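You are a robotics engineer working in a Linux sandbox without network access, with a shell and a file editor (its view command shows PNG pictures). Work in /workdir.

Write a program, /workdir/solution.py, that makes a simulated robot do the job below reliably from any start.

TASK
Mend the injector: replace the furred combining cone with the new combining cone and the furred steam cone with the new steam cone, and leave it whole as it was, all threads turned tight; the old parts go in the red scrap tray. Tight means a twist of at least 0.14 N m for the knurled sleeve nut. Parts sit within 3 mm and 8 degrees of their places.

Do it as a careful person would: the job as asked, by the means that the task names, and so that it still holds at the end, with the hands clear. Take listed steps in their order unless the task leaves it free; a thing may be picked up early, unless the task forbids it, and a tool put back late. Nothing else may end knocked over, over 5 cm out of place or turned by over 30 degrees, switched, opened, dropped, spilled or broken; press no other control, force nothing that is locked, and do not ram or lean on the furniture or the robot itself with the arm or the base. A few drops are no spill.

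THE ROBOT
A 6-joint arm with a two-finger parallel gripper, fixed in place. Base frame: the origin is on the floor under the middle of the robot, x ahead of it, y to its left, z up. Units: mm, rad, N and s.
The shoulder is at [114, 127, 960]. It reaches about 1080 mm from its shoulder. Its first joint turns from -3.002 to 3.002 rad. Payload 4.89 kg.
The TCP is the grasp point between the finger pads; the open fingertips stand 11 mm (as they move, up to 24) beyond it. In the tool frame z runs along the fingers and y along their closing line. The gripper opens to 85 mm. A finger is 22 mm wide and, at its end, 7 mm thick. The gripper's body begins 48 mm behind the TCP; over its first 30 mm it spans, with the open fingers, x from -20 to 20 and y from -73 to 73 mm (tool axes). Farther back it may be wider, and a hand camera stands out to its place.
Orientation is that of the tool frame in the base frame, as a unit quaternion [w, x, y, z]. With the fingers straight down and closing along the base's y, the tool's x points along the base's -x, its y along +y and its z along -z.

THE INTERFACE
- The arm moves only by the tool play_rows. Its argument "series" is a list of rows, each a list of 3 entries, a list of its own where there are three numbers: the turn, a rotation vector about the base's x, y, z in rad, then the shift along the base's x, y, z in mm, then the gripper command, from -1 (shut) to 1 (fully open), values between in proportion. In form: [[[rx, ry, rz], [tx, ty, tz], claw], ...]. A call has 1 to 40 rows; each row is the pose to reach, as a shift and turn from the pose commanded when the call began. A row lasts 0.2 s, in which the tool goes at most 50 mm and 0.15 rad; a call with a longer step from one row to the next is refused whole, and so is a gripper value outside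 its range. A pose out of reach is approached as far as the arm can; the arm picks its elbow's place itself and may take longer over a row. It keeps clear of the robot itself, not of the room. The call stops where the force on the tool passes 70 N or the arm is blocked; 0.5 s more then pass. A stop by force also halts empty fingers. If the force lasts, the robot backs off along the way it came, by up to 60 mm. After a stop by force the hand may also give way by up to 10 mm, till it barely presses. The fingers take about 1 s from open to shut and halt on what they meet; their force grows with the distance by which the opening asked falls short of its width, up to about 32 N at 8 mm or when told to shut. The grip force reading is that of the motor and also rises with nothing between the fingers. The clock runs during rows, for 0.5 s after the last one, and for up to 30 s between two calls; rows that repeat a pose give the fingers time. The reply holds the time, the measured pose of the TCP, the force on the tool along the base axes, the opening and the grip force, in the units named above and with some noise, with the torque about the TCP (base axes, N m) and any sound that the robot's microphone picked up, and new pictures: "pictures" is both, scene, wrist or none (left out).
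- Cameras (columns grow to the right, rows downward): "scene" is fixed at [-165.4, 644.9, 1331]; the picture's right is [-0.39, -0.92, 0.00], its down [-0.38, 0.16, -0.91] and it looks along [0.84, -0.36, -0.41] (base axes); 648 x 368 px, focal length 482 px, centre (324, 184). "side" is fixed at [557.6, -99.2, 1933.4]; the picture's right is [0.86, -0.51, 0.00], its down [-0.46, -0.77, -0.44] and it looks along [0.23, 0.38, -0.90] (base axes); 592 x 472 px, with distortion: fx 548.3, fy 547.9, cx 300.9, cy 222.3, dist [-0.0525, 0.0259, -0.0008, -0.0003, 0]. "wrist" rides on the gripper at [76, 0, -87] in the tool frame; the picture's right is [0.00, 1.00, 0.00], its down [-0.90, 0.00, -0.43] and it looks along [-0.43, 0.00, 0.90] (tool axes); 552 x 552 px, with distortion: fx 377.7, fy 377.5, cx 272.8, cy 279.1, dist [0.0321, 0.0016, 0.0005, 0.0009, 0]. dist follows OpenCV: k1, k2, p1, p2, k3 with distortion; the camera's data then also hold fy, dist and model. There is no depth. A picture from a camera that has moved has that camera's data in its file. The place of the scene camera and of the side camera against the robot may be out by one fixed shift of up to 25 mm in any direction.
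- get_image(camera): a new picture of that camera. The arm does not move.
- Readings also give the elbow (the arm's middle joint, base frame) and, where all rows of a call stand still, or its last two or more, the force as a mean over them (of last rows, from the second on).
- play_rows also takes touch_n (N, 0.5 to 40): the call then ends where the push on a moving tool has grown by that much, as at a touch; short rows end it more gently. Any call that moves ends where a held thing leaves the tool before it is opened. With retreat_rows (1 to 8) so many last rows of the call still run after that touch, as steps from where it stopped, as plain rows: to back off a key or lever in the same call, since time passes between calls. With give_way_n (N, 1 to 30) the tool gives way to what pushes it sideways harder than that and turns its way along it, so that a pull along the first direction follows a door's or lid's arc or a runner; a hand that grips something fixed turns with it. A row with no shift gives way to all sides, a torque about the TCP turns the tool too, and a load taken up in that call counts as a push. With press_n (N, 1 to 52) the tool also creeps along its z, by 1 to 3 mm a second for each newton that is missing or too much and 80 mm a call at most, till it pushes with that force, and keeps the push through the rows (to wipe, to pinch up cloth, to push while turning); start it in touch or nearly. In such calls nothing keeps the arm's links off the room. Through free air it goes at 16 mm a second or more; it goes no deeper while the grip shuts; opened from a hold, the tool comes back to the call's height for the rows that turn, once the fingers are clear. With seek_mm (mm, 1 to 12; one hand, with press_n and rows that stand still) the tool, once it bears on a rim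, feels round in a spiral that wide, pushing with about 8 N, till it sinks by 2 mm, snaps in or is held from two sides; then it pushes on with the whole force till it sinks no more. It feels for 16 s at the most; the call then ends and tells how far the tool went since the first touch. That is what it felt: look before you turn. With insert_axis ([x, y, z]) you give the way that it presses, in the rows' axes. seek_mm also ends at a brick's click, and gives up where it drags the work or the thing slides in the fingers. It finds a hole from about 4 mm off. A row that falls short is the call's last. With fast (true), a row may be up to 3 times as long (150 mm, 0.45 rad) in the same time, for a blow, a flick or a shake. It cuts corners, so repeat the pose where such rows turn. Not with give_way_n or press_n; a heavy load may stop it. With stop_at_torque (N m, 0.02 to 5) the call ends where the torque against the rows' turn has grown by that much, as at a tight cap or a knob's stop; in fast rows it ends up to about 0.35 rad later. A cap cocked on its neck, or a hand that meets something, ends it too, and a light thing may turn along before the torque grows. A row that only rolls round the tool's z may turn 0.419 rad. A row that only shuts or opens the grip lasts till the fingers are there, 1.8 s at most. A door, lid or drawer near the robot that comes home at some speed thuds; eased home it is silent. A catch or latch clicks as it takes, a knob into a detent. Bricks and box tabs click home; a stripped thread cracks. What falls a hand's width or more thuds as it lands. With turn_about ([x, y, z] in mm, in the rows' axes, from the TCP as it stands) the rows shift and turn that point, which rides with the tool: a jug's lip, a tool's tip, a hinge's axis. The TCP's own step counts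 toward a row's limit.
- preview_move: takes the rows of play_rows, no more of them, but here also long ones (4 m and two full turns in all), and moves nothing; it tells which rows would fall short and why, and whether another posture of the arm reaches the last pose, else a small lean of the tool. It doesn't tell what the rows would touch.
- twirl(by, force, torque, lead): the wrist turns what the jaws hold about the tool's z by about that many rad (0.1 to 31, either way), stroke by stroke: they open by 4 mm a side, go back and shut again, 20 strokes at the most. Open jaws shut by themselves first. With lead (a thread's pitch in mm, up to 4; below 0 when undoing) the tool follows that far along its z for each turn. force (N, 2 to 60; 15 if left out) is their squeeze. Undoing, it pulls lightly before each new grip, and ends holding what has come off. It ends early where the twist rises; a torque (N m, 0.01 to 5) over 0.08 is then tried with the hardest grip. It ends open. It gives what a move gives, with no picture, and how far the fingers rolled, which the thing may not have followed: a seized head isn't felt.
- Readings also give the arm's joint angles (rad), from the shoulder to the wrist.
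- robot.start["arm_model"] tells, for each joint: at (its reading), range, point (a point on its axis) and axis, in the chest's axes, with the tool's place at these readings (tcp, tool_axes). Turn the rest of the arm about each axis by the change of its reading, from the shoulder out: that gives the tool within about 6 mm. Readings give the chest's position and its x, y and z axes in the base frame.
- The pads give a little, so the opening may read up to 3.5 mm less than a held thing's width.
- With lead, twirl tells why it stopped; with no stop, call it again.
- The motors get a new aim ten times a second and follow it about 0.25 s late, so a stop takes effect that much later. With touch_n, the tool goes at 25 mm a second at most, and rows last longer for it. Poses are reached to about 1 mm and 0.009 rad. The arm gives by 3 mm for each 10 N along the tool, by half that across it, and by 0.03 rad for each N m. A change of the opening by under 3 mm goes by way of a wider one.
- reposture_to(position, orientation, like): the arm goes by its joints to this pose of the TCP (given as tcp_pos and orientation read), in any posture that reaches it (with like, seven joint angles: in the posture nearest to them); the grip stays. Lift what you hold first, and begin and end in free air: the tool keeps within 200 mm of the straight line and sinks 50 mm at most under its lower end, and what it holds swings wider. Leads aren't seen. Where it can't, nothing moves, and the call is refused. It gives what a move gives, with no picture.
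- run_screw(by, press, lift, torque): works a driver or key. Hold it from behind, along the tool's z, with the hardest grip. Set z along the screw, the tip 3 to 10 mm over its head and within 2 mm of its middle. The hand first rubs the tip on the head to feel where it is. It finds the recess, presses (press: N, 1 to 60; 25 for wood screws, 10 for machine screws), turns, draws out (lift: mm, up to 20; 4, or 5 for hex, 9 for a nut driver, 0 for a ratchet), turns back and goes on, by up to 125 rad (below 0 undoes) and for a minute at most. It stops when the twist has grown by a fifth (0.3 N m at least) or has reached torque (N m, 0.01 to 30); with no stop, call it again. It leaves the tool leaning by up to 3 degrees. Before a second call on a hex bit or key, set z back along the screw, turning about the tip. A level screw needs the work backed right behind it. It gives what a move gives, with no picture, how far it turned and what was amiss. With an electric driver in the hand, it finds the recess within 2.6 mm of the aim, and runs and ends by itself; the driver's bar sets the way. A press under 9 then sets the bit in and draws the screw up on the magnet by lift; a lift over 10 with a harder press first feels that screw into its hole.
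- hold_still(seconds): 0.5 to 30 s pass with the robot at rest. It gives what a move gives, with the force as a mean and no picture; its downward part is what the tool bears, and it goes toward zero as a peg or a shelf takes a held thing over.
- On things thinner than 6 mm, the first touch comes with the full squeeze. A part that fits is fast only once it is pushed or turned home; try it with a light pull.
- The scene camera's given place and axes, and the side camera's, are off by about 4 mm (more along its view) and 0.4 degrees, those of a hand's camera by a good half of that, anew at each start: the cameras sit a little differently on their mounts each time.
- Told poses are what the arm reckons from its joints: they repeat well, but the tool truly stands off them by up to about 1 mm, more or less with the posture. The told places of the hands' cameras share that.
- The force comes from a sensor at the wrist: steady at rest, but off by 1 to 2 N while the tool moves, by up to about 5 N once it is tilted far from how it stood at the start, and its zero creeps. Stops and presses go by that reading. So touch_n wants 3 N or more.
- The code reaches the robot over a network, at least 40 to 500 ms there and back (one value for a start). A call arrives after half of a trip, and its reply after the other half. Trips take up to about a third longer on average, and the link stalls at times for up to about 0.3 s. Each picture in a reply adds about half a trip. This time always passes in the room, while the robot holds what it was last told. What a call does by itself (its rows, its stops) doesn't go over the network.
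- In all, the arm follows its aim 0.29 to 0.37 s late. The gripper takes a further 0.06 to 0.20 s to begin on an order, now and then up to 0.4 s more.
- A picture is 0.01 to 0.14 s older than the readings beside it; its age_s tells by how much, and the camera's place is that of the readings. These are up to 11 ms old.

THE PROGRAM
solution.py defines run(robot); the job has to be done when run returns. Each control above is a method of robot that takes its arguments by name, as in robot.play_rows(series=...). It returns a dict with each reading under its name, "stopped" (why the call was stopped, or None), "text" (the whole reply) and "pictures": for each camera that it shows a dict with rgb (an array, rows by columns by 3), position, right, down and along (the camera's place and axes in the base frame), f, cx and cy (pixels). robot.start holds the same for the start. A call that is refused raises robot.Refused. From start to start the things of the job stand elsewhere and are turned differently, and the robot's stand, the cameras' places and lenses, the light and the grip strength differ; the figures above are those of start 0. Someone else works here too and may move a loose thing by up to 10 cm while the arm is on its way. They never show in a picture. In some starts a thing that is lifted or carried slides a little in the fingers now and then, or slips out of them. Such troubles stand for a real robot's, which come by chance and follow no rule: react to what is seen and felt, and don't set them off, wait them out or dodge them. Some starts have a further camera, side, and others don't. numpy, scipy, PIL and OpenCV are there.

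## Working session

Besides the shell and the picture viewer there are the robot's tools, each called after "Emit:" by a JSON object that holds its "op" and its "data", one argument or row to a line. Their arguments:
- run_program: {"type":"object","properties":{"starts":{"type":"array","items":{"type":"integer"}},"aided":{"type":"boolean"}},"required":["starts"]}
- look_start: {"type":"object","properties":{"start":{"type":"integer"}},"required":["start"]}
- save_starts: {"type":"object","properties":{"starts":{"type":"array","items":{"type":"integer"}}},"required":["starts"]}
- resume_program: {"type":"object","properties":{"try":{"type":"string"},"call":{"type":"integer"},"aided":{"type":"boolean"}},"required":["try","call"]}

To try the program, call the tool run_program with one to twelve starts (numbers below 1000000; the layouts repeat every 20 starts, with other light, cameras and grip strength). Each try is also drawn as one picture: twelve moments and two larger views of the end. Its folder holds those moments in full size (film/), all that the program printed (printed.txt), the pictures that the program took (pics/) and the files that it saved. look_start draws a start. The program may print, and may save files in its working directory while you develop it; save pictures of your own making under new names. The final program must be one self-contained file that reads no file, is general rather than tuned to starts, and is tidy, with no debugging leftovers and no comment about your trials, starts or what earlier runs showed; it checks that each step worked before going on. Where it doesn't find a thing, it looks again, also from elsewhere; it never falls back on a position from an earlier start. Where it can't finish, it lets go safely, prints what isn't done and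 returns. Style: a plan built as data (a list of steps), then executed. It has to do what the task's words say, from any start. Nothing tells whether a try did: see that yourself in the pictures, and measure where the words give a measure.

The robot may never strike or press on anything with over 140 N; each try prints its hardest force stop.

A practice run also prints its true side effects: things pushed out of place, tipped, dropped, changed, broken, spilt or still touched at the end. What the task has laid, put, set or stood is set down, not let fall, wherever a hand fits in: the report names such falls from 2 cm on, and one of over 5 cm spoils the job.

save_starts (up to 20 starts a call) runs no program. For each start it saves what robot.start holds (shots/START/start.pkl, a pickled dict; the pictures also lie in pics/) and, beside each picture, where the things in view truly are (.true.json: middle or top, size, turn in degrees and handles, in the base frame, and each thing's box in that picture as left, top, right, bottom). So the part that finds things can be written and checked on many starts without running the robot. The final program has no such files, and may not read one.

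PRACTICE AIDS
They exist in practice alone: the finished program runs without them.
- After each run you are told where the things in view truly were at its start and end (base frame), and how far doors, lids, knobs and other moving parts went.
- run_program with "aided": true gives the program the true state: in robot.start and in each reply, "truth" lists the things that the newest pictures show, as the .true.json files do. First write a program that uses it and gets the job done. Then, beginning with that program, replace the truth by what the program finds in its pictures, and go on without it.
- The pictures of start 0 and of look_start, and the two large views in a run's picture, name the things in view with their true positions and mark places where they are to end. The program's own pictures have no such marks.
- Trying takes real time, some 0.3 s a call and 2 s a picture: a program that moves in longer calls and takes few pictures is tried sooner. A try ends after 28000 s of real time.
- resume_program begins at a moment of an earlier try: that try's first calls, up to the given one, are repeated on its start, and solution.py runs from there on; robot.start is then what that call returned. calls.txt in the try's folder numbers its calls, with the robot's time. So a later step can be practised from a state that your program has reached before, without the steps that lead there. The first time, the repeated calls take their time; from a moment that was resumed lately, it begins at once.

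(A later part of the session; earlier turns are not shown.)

View /workdir/viz/card0.png

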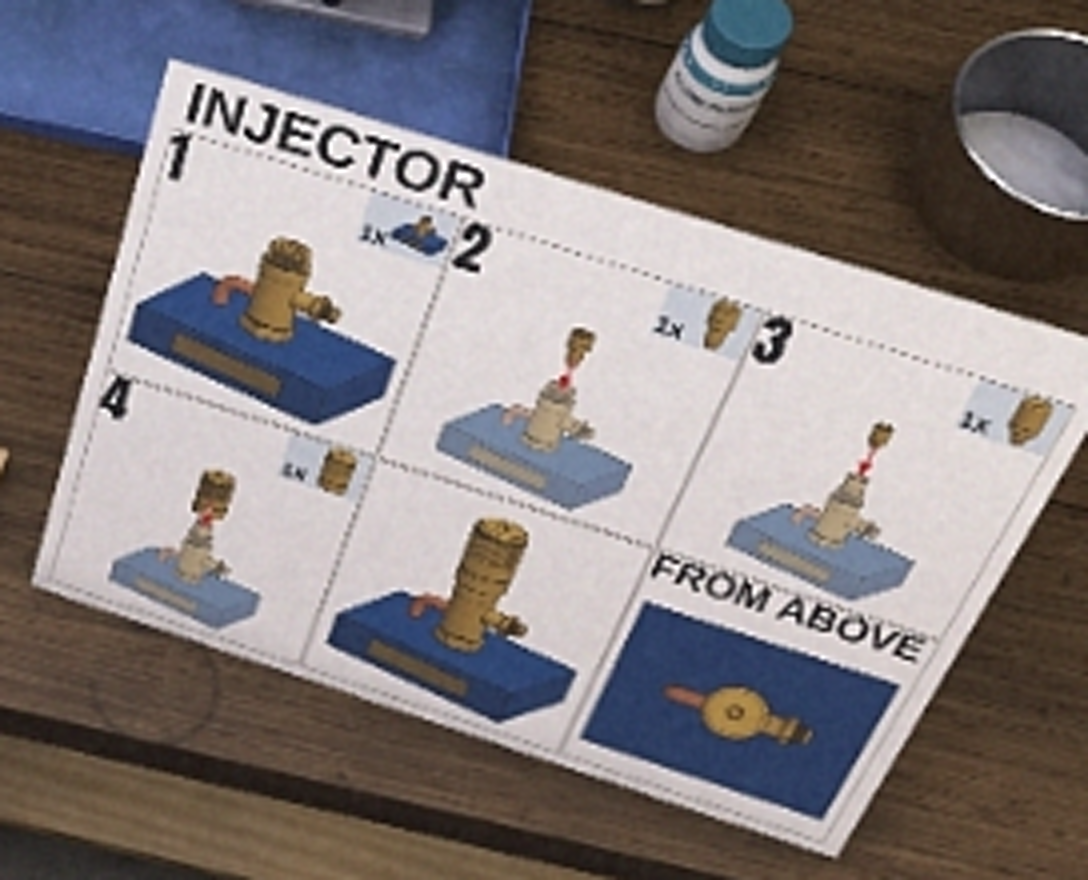

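View /workdir/viz/over0a.png

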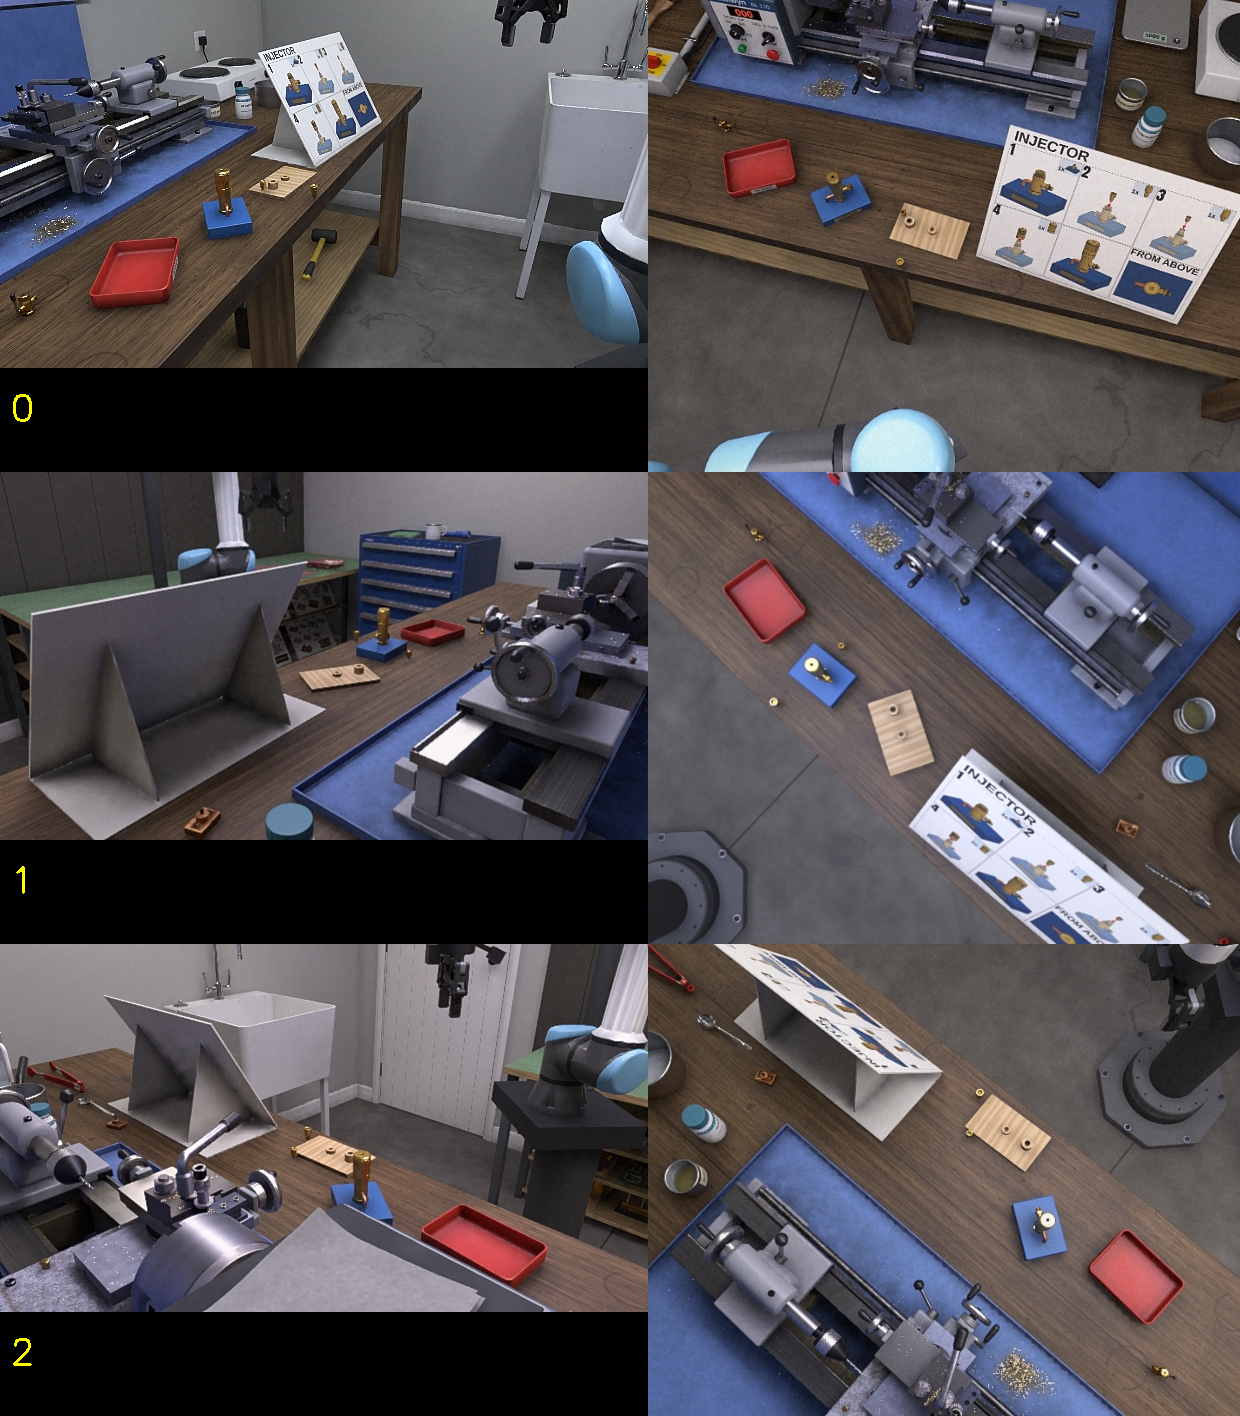

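View /workdir/viz/over0b.png

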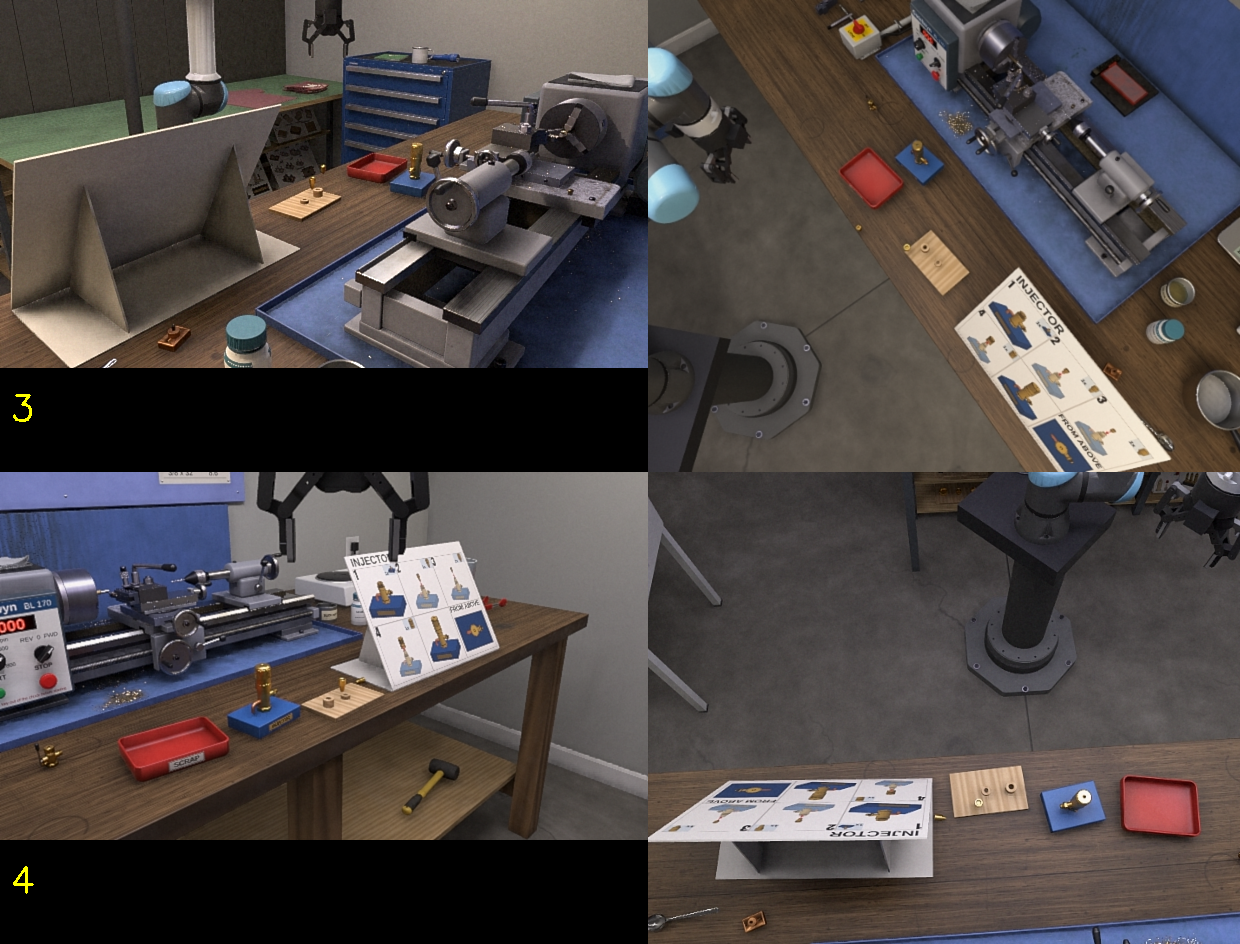

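```bash
cd /workdir; cat > tools.py <<'E'
import pickle,json,glob,cv2,numpy as np
def load(s): return pickle.load(open(f'/workdir/shots/{s}/start.pkl','rb'))
def truth(s):
    seen={}
    for f in glob.glob(f'/workdir/shots/{s}/pics/*.true.json'):
        for t in json.load(open(f))['things']: seen[t['name']]=t
    return seen
def proj(p,X):
    X=np.atleast_2d(np.array(X,float))-np.array(p['position'])
    x=X@np.array(p['right']);y=X@np.array(p['down']);z=X@np.array(p['along'])
    x=x/z;y=y/z
    d=p.get('dist',[0]*5); r2=x*x+y*y
    k=1+d[0]*r2+d[1]*r2*r2+d[4]*r2**3
    xd=x*k+2*d[2]*x*y+d[3]*(r2+2*x*x); yd=y*k+d[2]*(r2+2*y*y)+2*d[3]*x*y
    return np.stack([p['f']*xd+p['cx'],p.get('fy',p['f'])*yd+p['cy']],1)
def ortho(p,x0,x1,y0,y1,z,res):
    xs=np.arange(x0,x1,res);ys=np.arange(y1,y0,-res)
    X,Y=np.meshgrid(xs,ys)
    uv=proj(p,np.stack([X.ravel(),Y.ravel(),np.full(X.size,z)],1)).reshape(X.shape+(2,)).astype(np.float32)
    return cv2.remap(p['rgb'],uv[...,0],uv[...,1],cv2.INTER_CUBIC)
E
python3 -c "
from tools import *
for g in range(4):
    ims=[]
    for s in range(g*6,min(20,g*6+6)):
        d=load(s);t=truth(s)
        im=ortho(d['pictures']['side'],300,1000,150,900,862,1.3)
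        for n,c in (('new combining cone',(0,255,0)),('new steam cone',(0,255,255))):
            x,y,_=t[n]['centre']; cv2.circle(im,(int((x-300)/1.3),int((900-y)/1.3)),22,c,1)
        cv2.putText(im,str(s),(10,560),0,1.2,(255,255,0),2)
        ims.append(im)
    while len(ims)<6: ims.append(ims[0]*0)
    cv2.imwrite(f'viz/top{g}.png',np.vstack([np.hstack(ims[:3]),np.hstack(ims[3:])])[:,:,::-1])
"
```

```text
(no output)
```

View /workdir/viz/top0.png

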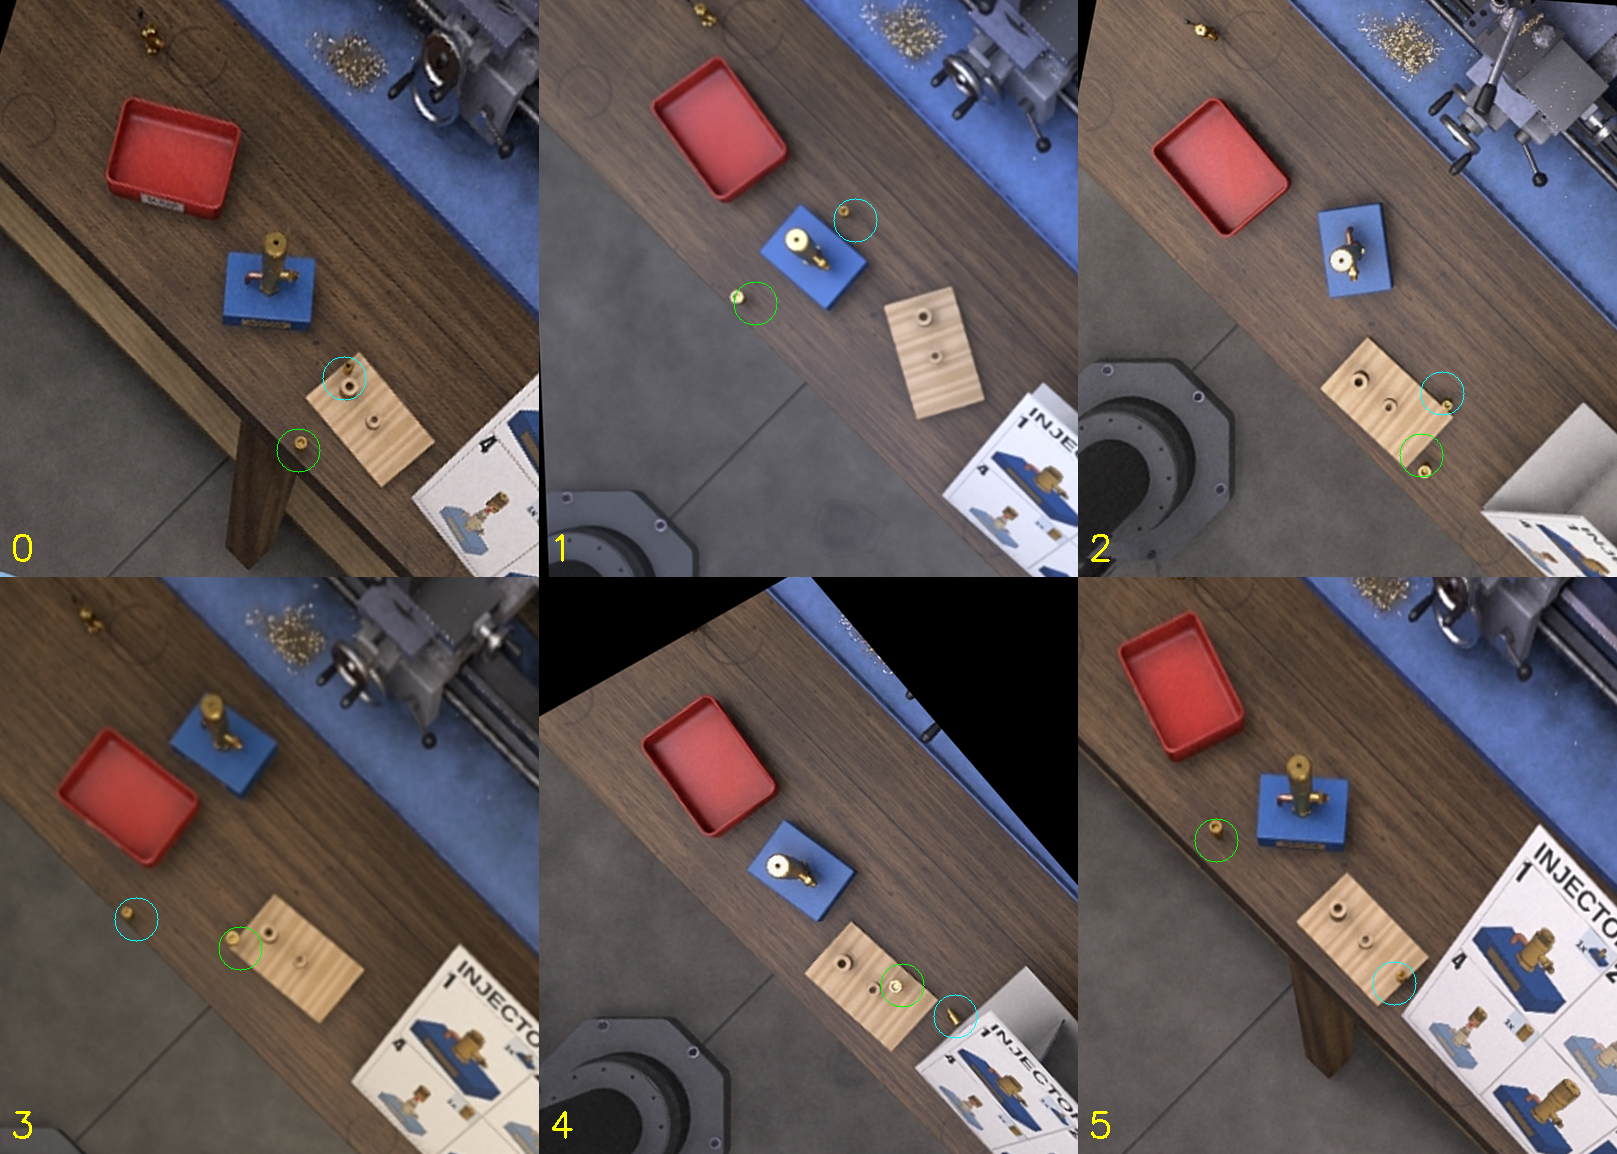

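View /workdir/viz/top1.png

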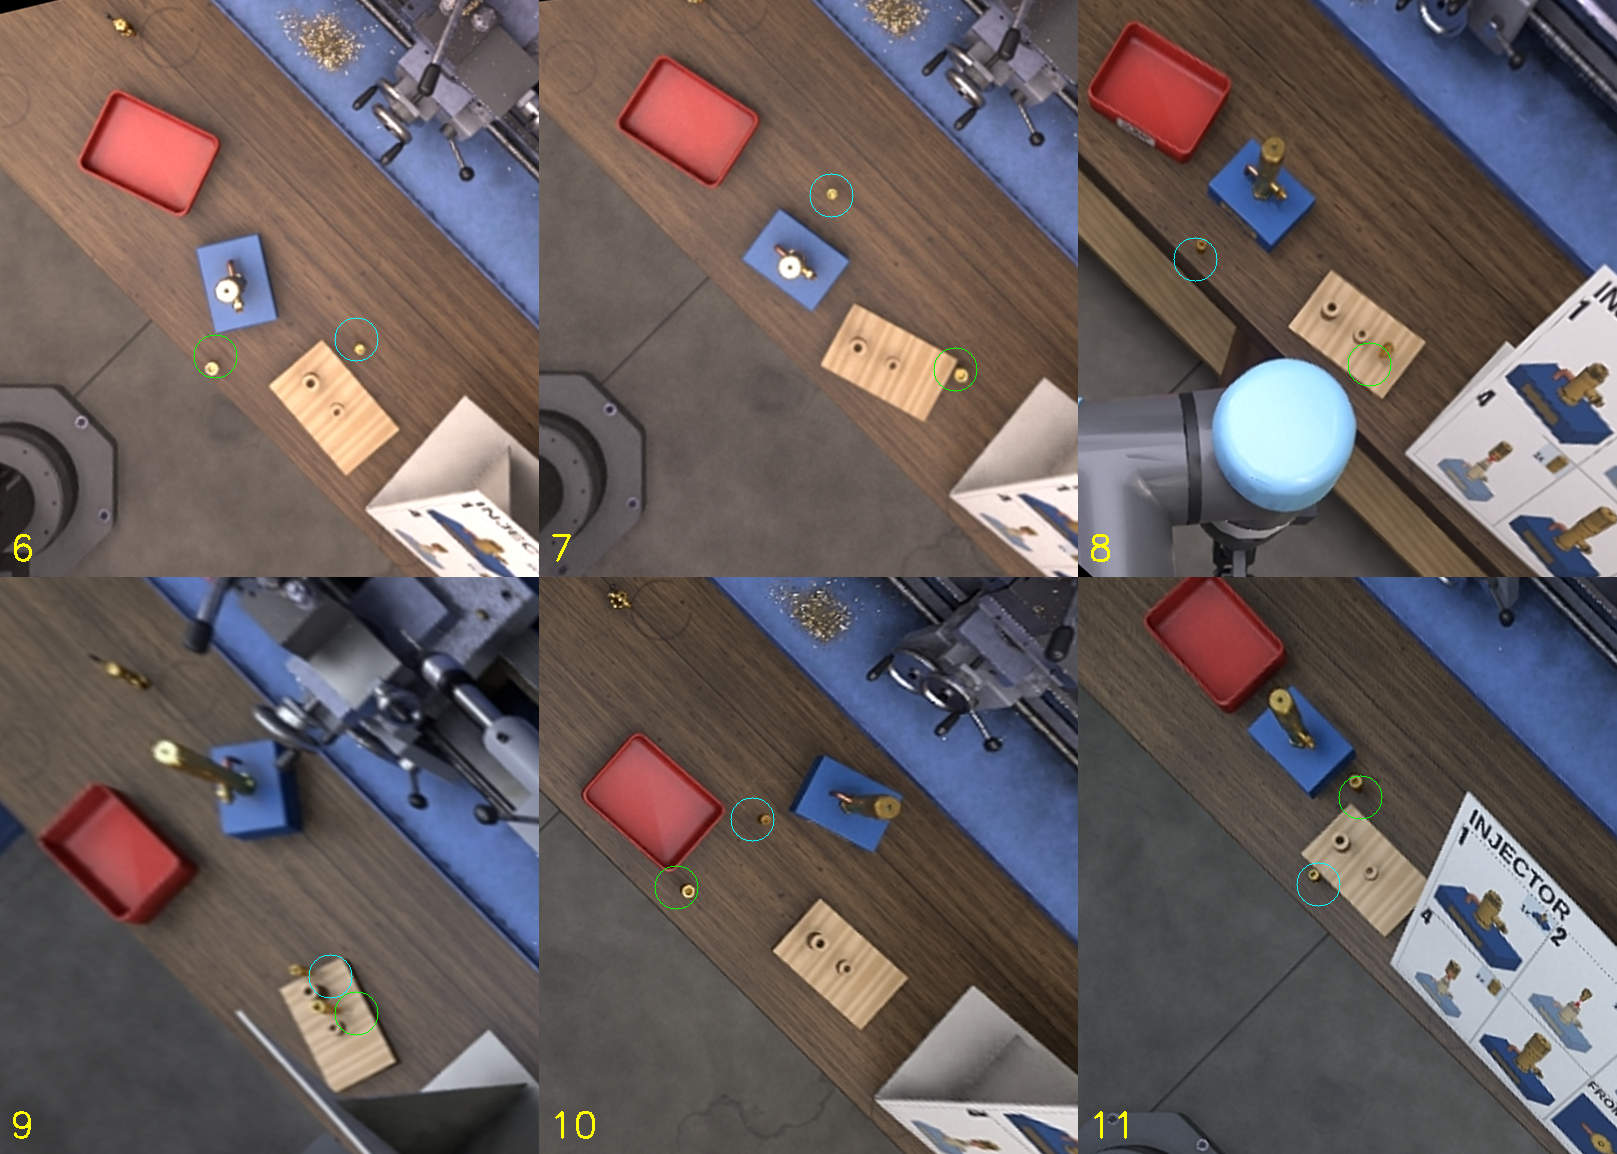

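View /workdir/viz/top2.png

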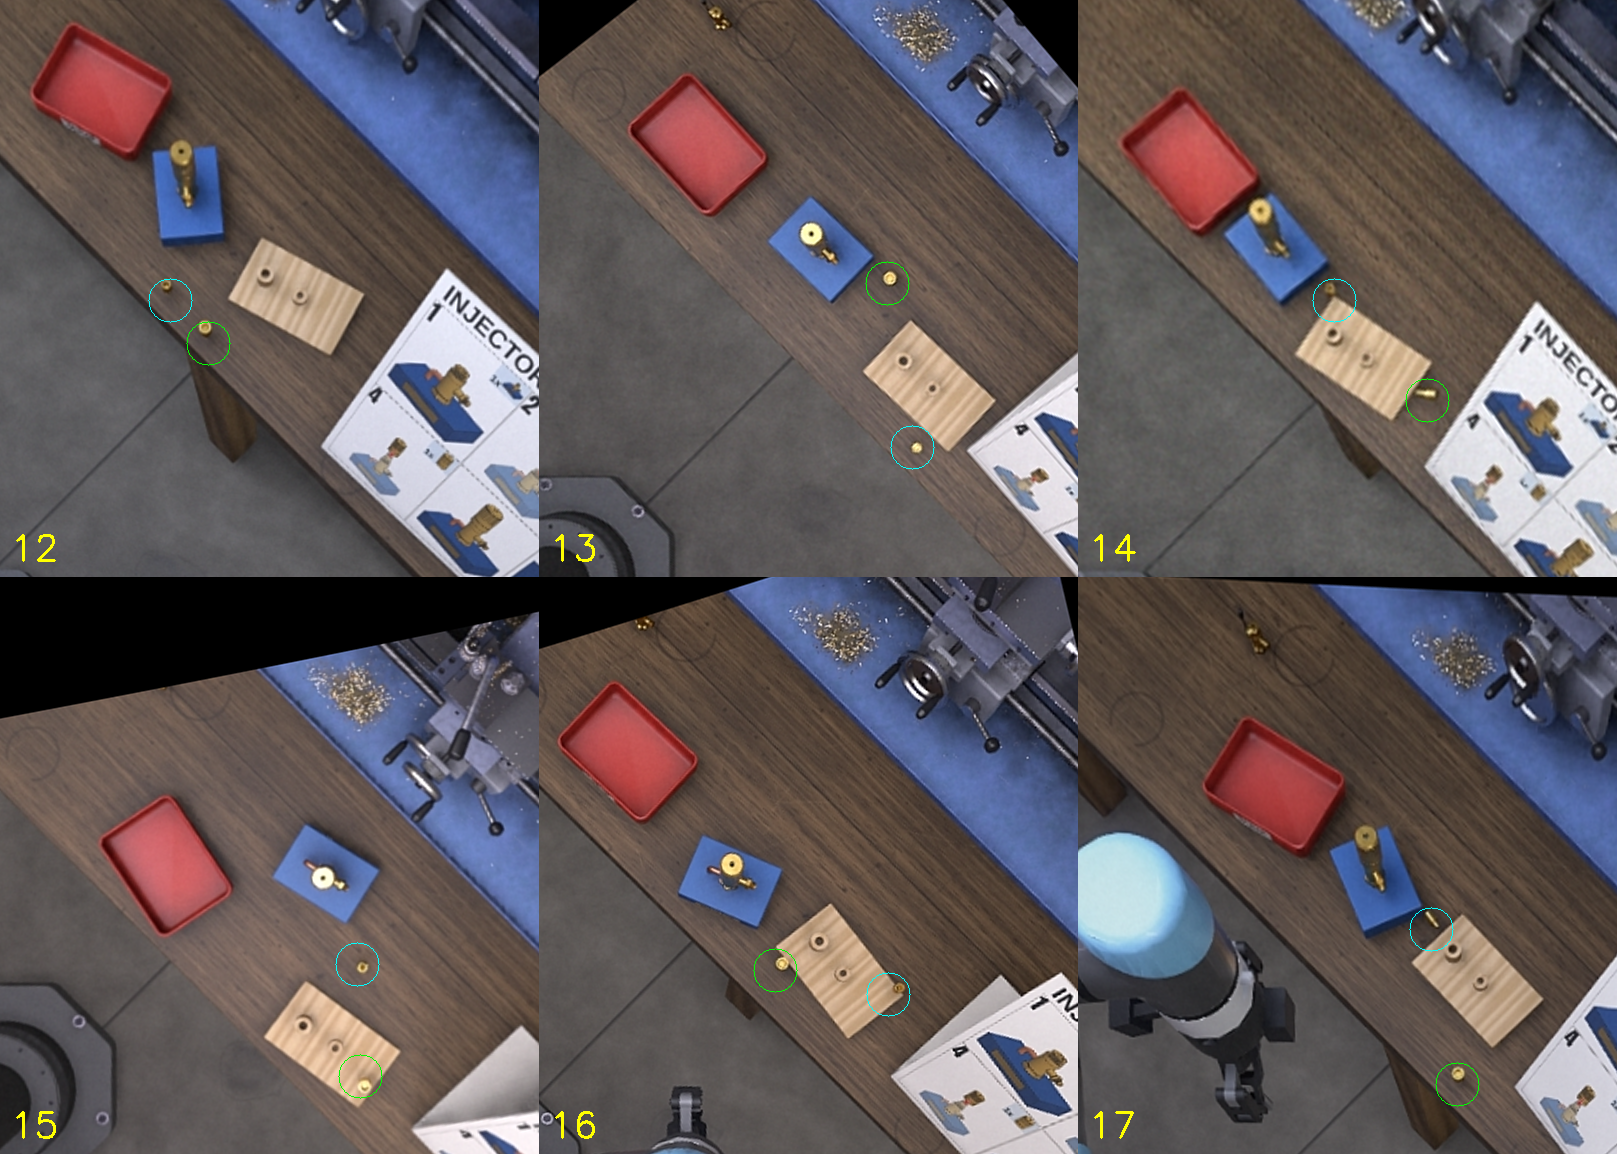

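```bash
cd /workdir; cat > xlib.py <<'E'
import numpy as np, cv2, pickle, time
from scipy.spatial.transform import Rotation as Rot
def q2R(q): return Rot.from_quat([q[1],q[2],q[3],q[0]])
def down(yaw,lean=0.0):
    return Rot.from_euler('z',yaw)*Rot.from_quat([0,1,0,0])*Rot.from_euler('y',lean)
class A:
    def __init__(s,robot):
        s.r=robot; s.last=robot.start; s.claw=1.0; s.n=0
    def upd(s,rep,tag=''):
        s.last=rep
        print(tag,'|',' '.join(l for l in rep['text'].split('\n') if not l.startswith(('chest','elbow'))))
        return rep
    @property
    def p(s): return np.array(s.last['tcp_pos'],float)
    @property
    def R(s): return q2R(s.last['orientation'])
    def move(s,p=None,R=None,claw=None,step=40,tag='move',hold=0,**kw):
        if claw is not None: s.claw=claw
        dp=np.zeros(3) if p is None else np.array(p,float)-s.p
        dr=np.zeros(3) if R is None else (R*s.R.inv()).as_rotvec()
        n=int(max(1,np.ceil(np.linalg.norm(dp)/step),np.ceil(np.linalg.norm(dr)/0.13)))
        rows=[[list(dr*(i+1)/n),list(dp*(i+1)/n),s.claw] for i in range(n)]
        rows+=[rows[-1]]*hold
        return s.upd(s.r.play_rows(series=rows,**kw),tag)
    def grip(s,w,**kw):
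        s.claw=max(-1,w/42.5-1)
        return s.upd(s.r.play_rows(series=[[[0,0,0],[0,0,0],s.claw]],**kw),'grip')
    def snap(s,name,cam='wrist'):
        rep=s.r.get_image(camera=cam)
        pic=rep['pictures'][cam]
        pickle.dump({'pic':pic,'rep':{k:v for k,v in rep.items() if k!='pictures'},'last':{k:v for k,v in s.last.items() if k!='pictures'}},open(f'x_{name}.pkl','wb'))
        return rep
def tr(rep): return {t['name']:t for t in rep['truth']}
E
cat > body.py <<'E'
def run(robot):
    a=A(robot)
    print(robot.start['truth'])
    T=tr(robot.start)
    nut=np.array(T['knurled sleeve nut']['centre']); cc=np.array(T['new combining cone']['centre']); sc=np.array(T['new steam cone']['centre'])
    yaw=0.7
    a.move([nut[0]-30,nut[1]-30,1185],down(yaw)); a.snap('a')
    a.move([cc[0],cc[1],1050],down(yaw)); a.snap('b')
    a.move([cc[0],cc[1],920],down(yaw)); a.snap('c')
    a.move([cc[0],cc[1],885],down(yaw)); a.snap('c2')
    a.move([cc[0],cc[1],1000],down(yaw))
    a.move([sc[0],sc[1],1000],down(yaw))
    a.move([sc[0],sc[1],915],down(yaw)); a.snap('d')
    a.move([sc[0],sc[1],1020],down(yaw))
    a.move([nut[0],nut[1],1020],down(yaw)); a.snap('e')
    a.move([nut[0],nut[1],962],down(yaw)); a.snap('f')
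    a.grip(36)
    rep=a.upd(robot.twirl(by=-6,force=25,lead=-1.5),'twirl')
    print(rep.keys()); print(rep.get('truth'))
    a.snap('g')
E
cat xlib.py body.py > solution.py
```

```text
(no output)
```

Emit:
{"op": "run_program", "data": {
  "starts": [0],
  "aided": true
}}

```text
start 0: the program ran to its end; ended at 67 s after 20 calls; force stops 0; side effects: none; picture: runs/002_start0/film.png
truly, at the start (base frame, mm): injector body middle [649.0, 509.0, 899.0], turned -5.0 degrees; new combining cone middle [688.0, 314.0, 874.0], turned 82.0 degrees; new steam cone middle [748.0, 408.0, 881.0], turned -176.0 degrees; knurled sleeve nut middle [649.0, 509.0, 951.0], turned -5.0 degrees; red scrap tray top [528.0, 674.0, 864.0], turned 166.0 degrees
truly, at the end (base frame, mm): injector body middle [649.0, 509.0, 899.0], turned -5.0 degrees; new combining cone middle [688.0, 314.0, 874.0], turned 82.0 degrees; new steam cone middle [748.0, 408.0, 881.0], turned -176.0 degrees; knurled sleeve nut middle [649.0, 509.0, 952.0], turned -21.0 degrees; furred steam cone middle [649.0, 509.0, 956.0], turned -5.0 degrees; red scrap tray top [528.0, 674.0, 864.0], turned 166.0 degrees; cone board middle [778.0, 350.0, 873.0], turned -50.0 degrees; red scrap tray middle [528.0, 674.0, 874.0], turned -14.0 degrees; cross slide handwheel middle [835.0, 696.0, 998.0], turned to 0.0 degrees (shut 0.0, open 360.0); large carriage handwheel middle [847.0, 731.0, 918.0], turned to -0.0 degrees (shut 0.0, open 360.0); feed lever middle [912.0, 671.0, 930.0], turned to 0.0 degrees (shut 0.0, open 50.0); union nut middle [502.0, 828.0, 888.0], turned -33.0 degrees; whistle valve middle [502.0, 827.0, 875.0], turned -33.0 degrees; whistle valve lever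 middle [488.0, 836.0, 893.0], turned to -0.0 degrees (shut 0.0, open 12.0); tool post lever middle [882.0, 777.0, 1101.0], turned to 0.0 degrees (shut 0.0, open 90.0); top slide middle [912.0, 781.0, 1038.0], slid to -0.0 (shut -8.0, open 30.0)
truly, parts that move: cross slide handwheel turns from 0 (shut) to 360 (open) degrees: 0 at the start, 0 to 0 on the way, 0 at the end; tool post lever turns from 0 (shut) to 90 (open) degrees: 0 at the start, 0 to 0 on the way, 0 at the end; large carriage handwheel turns from 0 (shut) to 360 (open) degrees: -0 at the start, -0 to -0 on the way, -0 at the end; feed lever turns from 0 (shut) to 50 (open) degrees: 0 at the start, 0 to 0 on the way, 0 at the end; top slide slides from -8 (shut) to 30 (open) mm: -0 at the start, -0 to -0 on the way, -0 at the end; small top slide handwheel turns from 0 (shut) to 360 (open) degrees: -0 at the start, -0 to -0 on the way, -0 at the end; cross slide slides from -20 (shut) to 12 (open) mm: 0 at the start, 0 to 0 on the way, 0 at the end; tailstock clamp lever turns from 0 (shut) to 60 (open) degrees: 0 at the start, 0 to 0 on the way, 0 at the end
p_z': [860.0, 939.0]}, {'name': 'new combining cone', 'centre': [688.0, 314.0, 874.0], 'size': [15.0, 15.0, 28.0], 'yaw': 82.0, 'tilt': 0, 'foot_top_z': [860.0, 888.0]}, {'name': 'new steam cone', 'centre': [748.0, 408.0, 881.0], 'size': [12.0, 12.0, 22.0], 'yaw': -176.0, 'tilt': 0, 'foot_top_z': [870.0, 892.0]}, {'name': 'knurled sleeve nut', 'centre': [649.0, 509.0, 952.0], 'size': [28.0, 28.0, 42.0], 'yaw': -21.0, 'tilt': 0, 'foot_top_z': [931.0, 973.0]}, {'name': 'furred steam cone', 'centre': [649.0, 509.0, 956.0], 'size': [12.0, 12.0, 22.0], 'yaw': -5.0, 'tilt': 0, 'foot_top_z': [945.0, 967.0]}, {'name': 'red scrap tray', 'top': [528.0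, 674.0, 864.0], 'size': [136.0, 96.0], 'yaw': 166.0}, {'name': 'cone board', 'centre': [778.0, 350.0, 873.0], 'size': [150.0, 90.0, 26.0], 'yaw': -50.0, 'tilt': 0, 'foot_top_z': [860.0, 886.0]}, {'name': 'red scrap tray', 'centre': [528.0, 674.0, 874.0], 'size': [150.0, 110.0, 28.0], 'yaw': -14.0, 'tilt': 0, 'foot_top_z': [860.0, 888.0]}, {'name': 'cross slide handwheel', 'centre': [835.0, 696.0, 998.0], 'handles': [[837.0, 666.0, 998.0]], 'moves': 'turns', 'axis': [0.71, 0.71, 0.0], 'pivot': [847.0, 711.0, 998.0], 'now': 0.0, 'shut_open': [0.0, 360.0]}, {'name': 'large carriage handwheel', 'centre': [847.0, 731.0, 918.0], 'handles': [[808.0, 738.0, 918.0]], 'moves': 'turns', 'axis': [0.71, 0.71, 0.0], 'pivot': [862.0, 744.0, 918.0], 'now': -0.0, 'shut_open': [0.0, 360.0]}, {'name': 'feed lever', 'centre': [912.0, 671.0, 930.0], 'handles': [[923.0, 644.0, 937.0]], 'moves': 'turns', 'axis': [0.71, 0.71, 0.0], 'pivot': [909.0, 697.0, 924.0], 'now': 0.0, 'shut_open': [0.0, 50.0]}, {'name': 'union nut', 'centre': [502.0, 828.0, 888.0], 'size': [13.0, 15.0, 9.0], 'yaw': -33.0, 'tilt': 0, 'foot_top_z': [884.0, 893.0]}, {'name': 'whistle valve', 'centre': [502.0, 827.0, 875.0], 'size': [33.0, 18.0, 31.0], 'yaw': -33.0, 'tilt': 0, 'foot_top_z': [860.0, 891.0]}, {'name': 'whistle valve lever', 'centre': [488.0, 836.0, 893.0], 'handles': [[486.0, 838.0, 901.0]], 'moves': 'turns', 'axis': [0.54, 0.84, 0.0], 'pivot': [488.0, 836.0, 868.0], 'now': -0.0, 'shut_open': [0.0, 12.0]}, {'name': 'tool post lever', 'centre': [882.0, 777.0, 1101.0], 'handles': [[862.0, 728.0, 1110.0]], 'moves': 'turns', 'axis': [0.0, 0.0, 1.0], 'pivot': [897.0, 814.0, 1072.0], 'now': 0.0, 'shut_open': [0.0, 90.0]}, {'name': 'top slide', 'centre': [912.0, 781.0, 1038.0], 'moves': 'slides', 'axis': [0.71, -0.71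, 0.0], 'now': -0.0, 'shut_open': [-8.0, 30.0]}]
```

```bash
cd /workdir; ls runs/002_start0 runs/002_start0/*/; cut -c1-420 runs/002_start0/printed.txt | tail -8; cat runs/002_start0/calls.txt | tail -5
cat >> tools.py <<'E'
def sheet(ims,cols,name,labels=None):
    h=max(i.shape[0] for i in ims); w=max(i.shape[1] for i in ims)
    rows=-(-len(ims)//cols)
    out=np.zeros((rows*h,cols*w,3),np.uint8)
    for k,i in enumerate(ims):
        r,c=divmod(k,cols); out[r*h:r*h+i.shape[0],c*w:c*w+i.shape[1]]=i if i.ndim==3 else i[...,None]
        if labels: cv2.putText(out,str(labels[k]),(c*w+4,r*h+16),0,0.5,(255,255,0),1)
    cv2.imwrite(f'/workdir/viz/{name}.png',out[:,:,::-1])
def crop(im,u,v,r,z):
    M=np.array([[z,0,-(u-r)*z],[0,z,-(v-r)*z]],float)
    return cv2.warpAffine(im,M,(int(2*r*z),int(2*r*z)),flags=cv2.INTER_CUBIC)
def X(run,n): return pickle.load(open(glob.glob(f'/workdir/runs/{run}*/x_{n}.pkl')[0],'rb'))
E
python3 -c "
from tools import *
sheet([X('002',n)['pic']['rgb'] for n in ['a','b','c2','d','e','g']],3,'s')"
```

```text
runs/002_start0:
calls.txt
film
film.png
pics
printed.txt
solution.py
x_a.pkl
x_b.pkl
x_c.pkl
x_c2.pkl
x_d.pkl
x_e.pkl
x_f.pkl
x_g.pkl

runs/002_start0/film/:
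00_0s.png
01_0s.png
02_7s.png
03_7s.png
04_12s.png
05_12s.png
06_18s.png
07_18s.png
08_67s.png
09_67s.png
10_67s.png
11_67s.png

runs/002_start0/pics/:
000_scene.json
000_scene.png
000_side.json
000_side.png
000_wrist.json
000_wrist.png
002_wrist.json
002_wrist.png
005_wrist.json
005_wrist.png
007_wrist.json
007_wrist.png
009_wrist.json
009_wrist.png
014_wrist.json
014_wrist.png
018_wrist.json
018_wrist.png
020_wrist.json
020_wrist.png
024_wrist.json
024_wrist.png
move | t: 15.0 tcp_pos: [748.1, 407.9, 915.6] orientation: [-0.001, -0.341, 0.94, 0.0] ft_force: [0.0, 0.4, 0.4] ft_torque: [-0.06, 0.02, 0.01] gripper_width: 85.1 grasp_force: 0.0 joint angles: [0.367, 0.813, 0.0, 1.0, 1.81, 1.571, -0.33] joints allow a turn about the tool's z of: [3.316, -2.618]
move | t: 16.5 tcp_pos: [747.5, 407.8, 1020.0] orientation: [-0.001, -0.345, 0.938, 0.0] ft_force: [-0.2, -0.3, -0.5] ft_torque: [0.04, -0.02, -0.02] gripper_width: 85.1 grasp_force: 0.1 joint angles: [0.367, 0.771, 0.0, 0.805, 1.574, 1.571, -0.339] joints allow a turn about the tool's z of: [3.316, -2.618]
move | t: 18.1 tcp_pos: [649.4, 509.0, 1019.6] orientation: [-0.001, -0.345, 0.938, -0.001] ft_force: [0.3, -0.4, 0.3] ft_torque: [0.06, 0.04, 0.01] gripper_width: 85.1 grasp_force: 0.1 joint angles: [0.539, 0.707, 0.0, 0.918, 1.623, 1.573, -0.166] joints allow a turn about the tool's z of: [3.142, -2.793]
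move | t: 19.4 tcp_pos: [649.3, 509.3, 962.7] orientation: [0.002, -0.341, 0.94, 0.003] ft_force: [0.3, -0.2, 1.1] ft_torque: [0.03, 0.04, 0.0] gripper_width: 85.1 grasp_force: 0.1 joint angles: [0.538, 0.723, 0.0, 1.04, 1.766, 1.566, -0.159] joints allow a turn about the tool's z of: [3.142, -2.793]
grip | t: 21.1 tcp_pos: [649.1, 509.2, 962.6] orientation: [0.002, -0.341, 0.94, 0.003] ft_force: [0.2, -0.1, 0.4] mean force: [0.17, 0.03, 0.6] ft_torque: [0.02, 0.02, 0.0] gripper_width: 35.5 grasp_force: 0.0 joint angles: [0.538, 0.721, 0.0, 1.042, 1.768, 1.566, -0.159] joints allow a turn about the tool's z of: [3.142, -2.793]
twirl | t: 67.1 tcp_pos: [648.8, 509.0, 963.4] orientation: [0.007, -0.203, 0.979, 0.003] ft_force: [-0.4, 0.4, 0.0] mean force: [-0.26, 0.19, 0.06] ft_torque: [-0.07, -0.04, -0.01] gripper_width: 41.6 grasp_force: 0.0 joint angles: [0.539, 0.716, 0.0, 1.052, 1.782, 1.569, 0.129] fingers rolled: -6.004 strokes: 5
dict_keys(['stopped', 'text', 't', 'tcp_pos', 'orientation', 'ft_force', 'mean force', 'ft_torque', 'gripper_width', 'grasp_force', 'joint angles', 'elbow', 'chest position', 'chest axes', 'fingers rolled', 'strokes', 'truth', 'pictures'])
[{'name': 'injector body', 'centre': [649.0, 509.0, 899.0], 'size': [110.0, 80.0, 79.0], 'yaw': -5.0, 'tilt': 0, 'foot_top_z': [860.0, 939.0]}, {'name': 'new combining cone', 'centre': [688.0, 314.0, 874.0], 'size': [15.0, 15.0, 28.0], 'yaw': 82.0, 'tilt': 0, 'foot_top_z': [860.0, 888.0]}, {'name': 'new steam cone', 'centre': [748.0, 408.0, 881.0], 'size': [12.0, 12.0, 22.0], 'yaw': -176.0, 'tilt': 0, 'foot_top_z': [
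16 19.4 s play_rows
17 19.5 s get_image
18 21.1 s play_rows
19 67.1 s twirl
20 67.2 s get_image
```

View /workdir/viz/s.png

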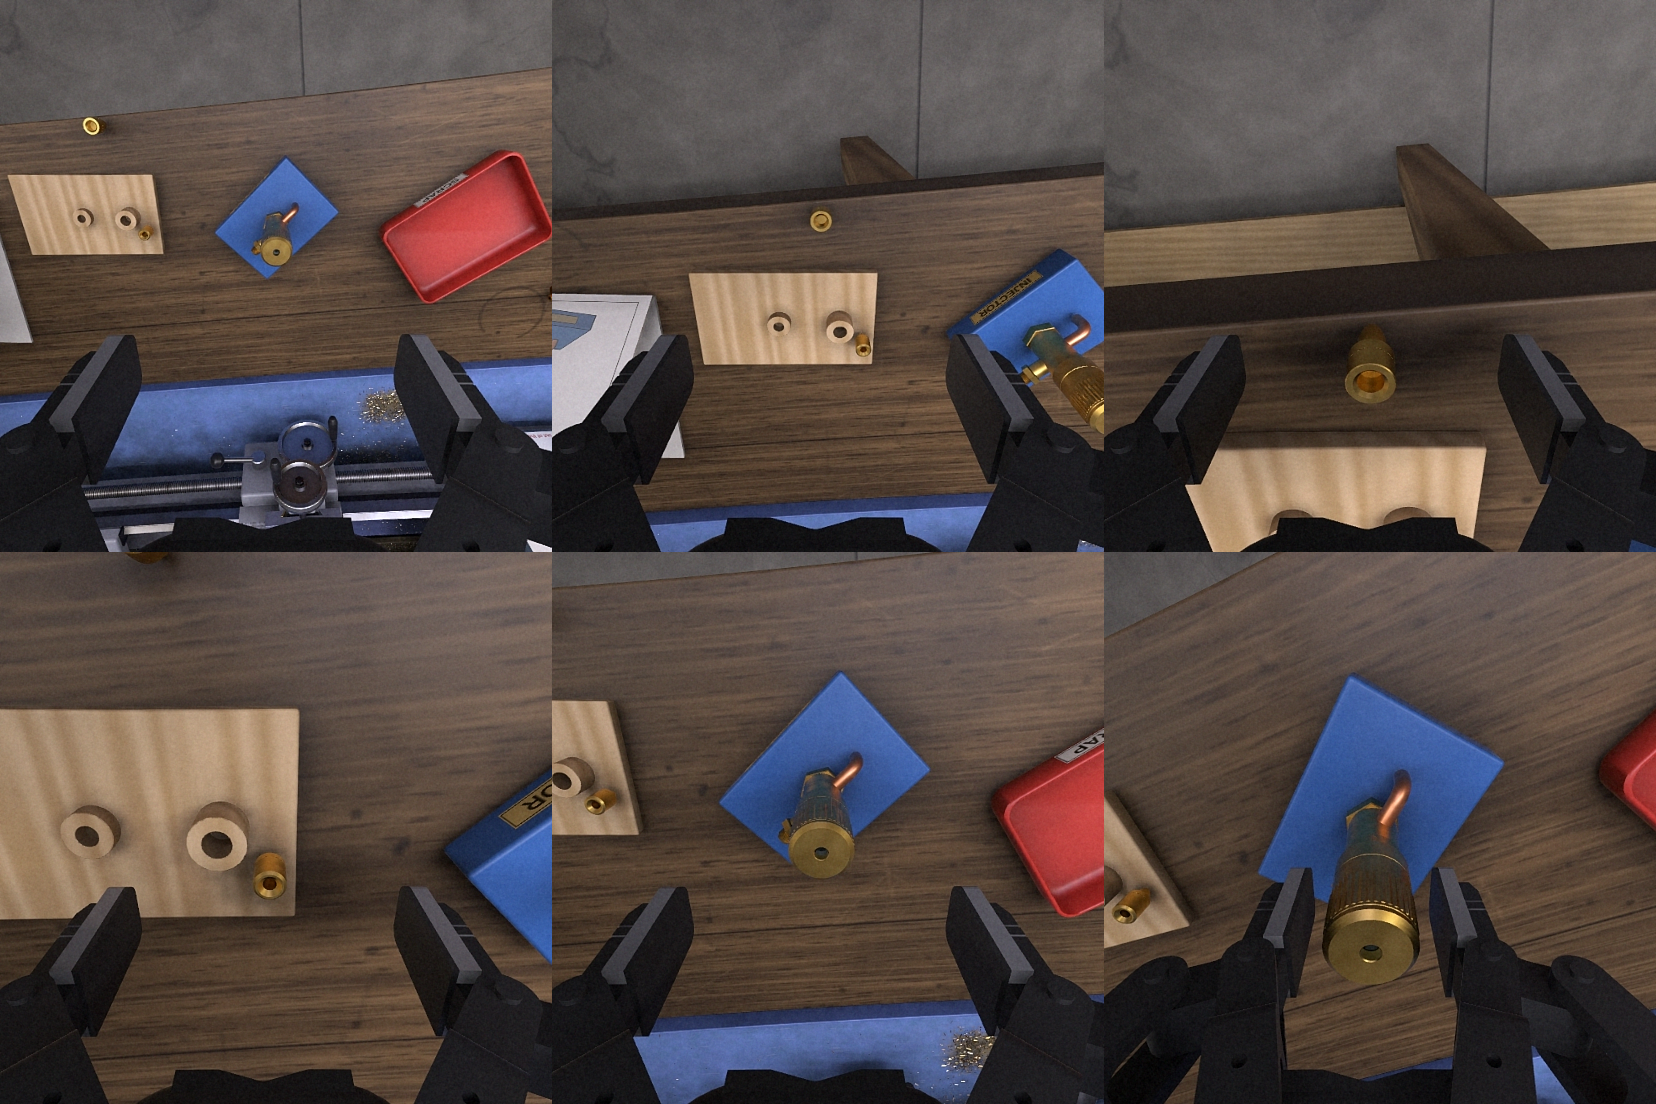

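```bash
cd /workdir; python3 - <<'E'
s=open('xlib.py').read()
s=s.replace("""        print(tag,'|',' '.join(l for l in rep['text'].split('\\n') if not l.startswith(('chest','elbow'))))
""","""        log(tag,'|',' '.join(l for l in rep['text'].split('\\n') if not l.startswith(('chest','elbow','joint','orient'))).replace('ft_','').replace('gripper_','').replace('tcp_',''), short(rep))
""")
s+='''
def log(*a):
    with open('log.txt','a') as f: print(*a,file=f)
def short(rep):
    return ' '.join(f"[{t['name']} {t['centre']} y{t['yaw']} t{t['tilt']}]" for t in rep.get('truth',[]) if t['name'].endswith(('cone','sleeve nut')) and 'centre' in t) if rep.get('pictures') else ''
'''
s=s.replace("        return rep\ndef tr","        log('snap',name,short(rep))\n        return rep\ndef tr")
open('xlib.py','w').write(s)
E
cat > body.py <<'E'
def run(robot):
    a=A(robot)
    a.last=robot.hold_still(seconds=0.5)
    for i in range(4):
        rep=a.upd(robot.twirl(by=-12,force=25,lead=-1.5),'twirl')
        a.snap(f't{i}')
        if rep['gripper_width']<30: break
    a.claw=-1
    a.move(a.p+[0,0,50],tag='lift'); a.snap('a')
    a.move(a.p+[-70,-70,0],tag='aside'); a.snap('b')
    a.move([735,480,1000],down(0.7)); a.snap('c')
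    a.move([735,480,900])
    a.move([735,480,885],touch_n=4,step=2);a.snap('d')
    a.grip(45)
    a.move([735,480,1020]); a.snap('e')
    a.move([649,509,1020]); a.snap('f')
    a.move([649,509,965]); a.snap('g')
    a.move([649,509,965],down(0.7,0)); 
E
cat xlib.py body.py > solution.py
```

```text
(no output)
```

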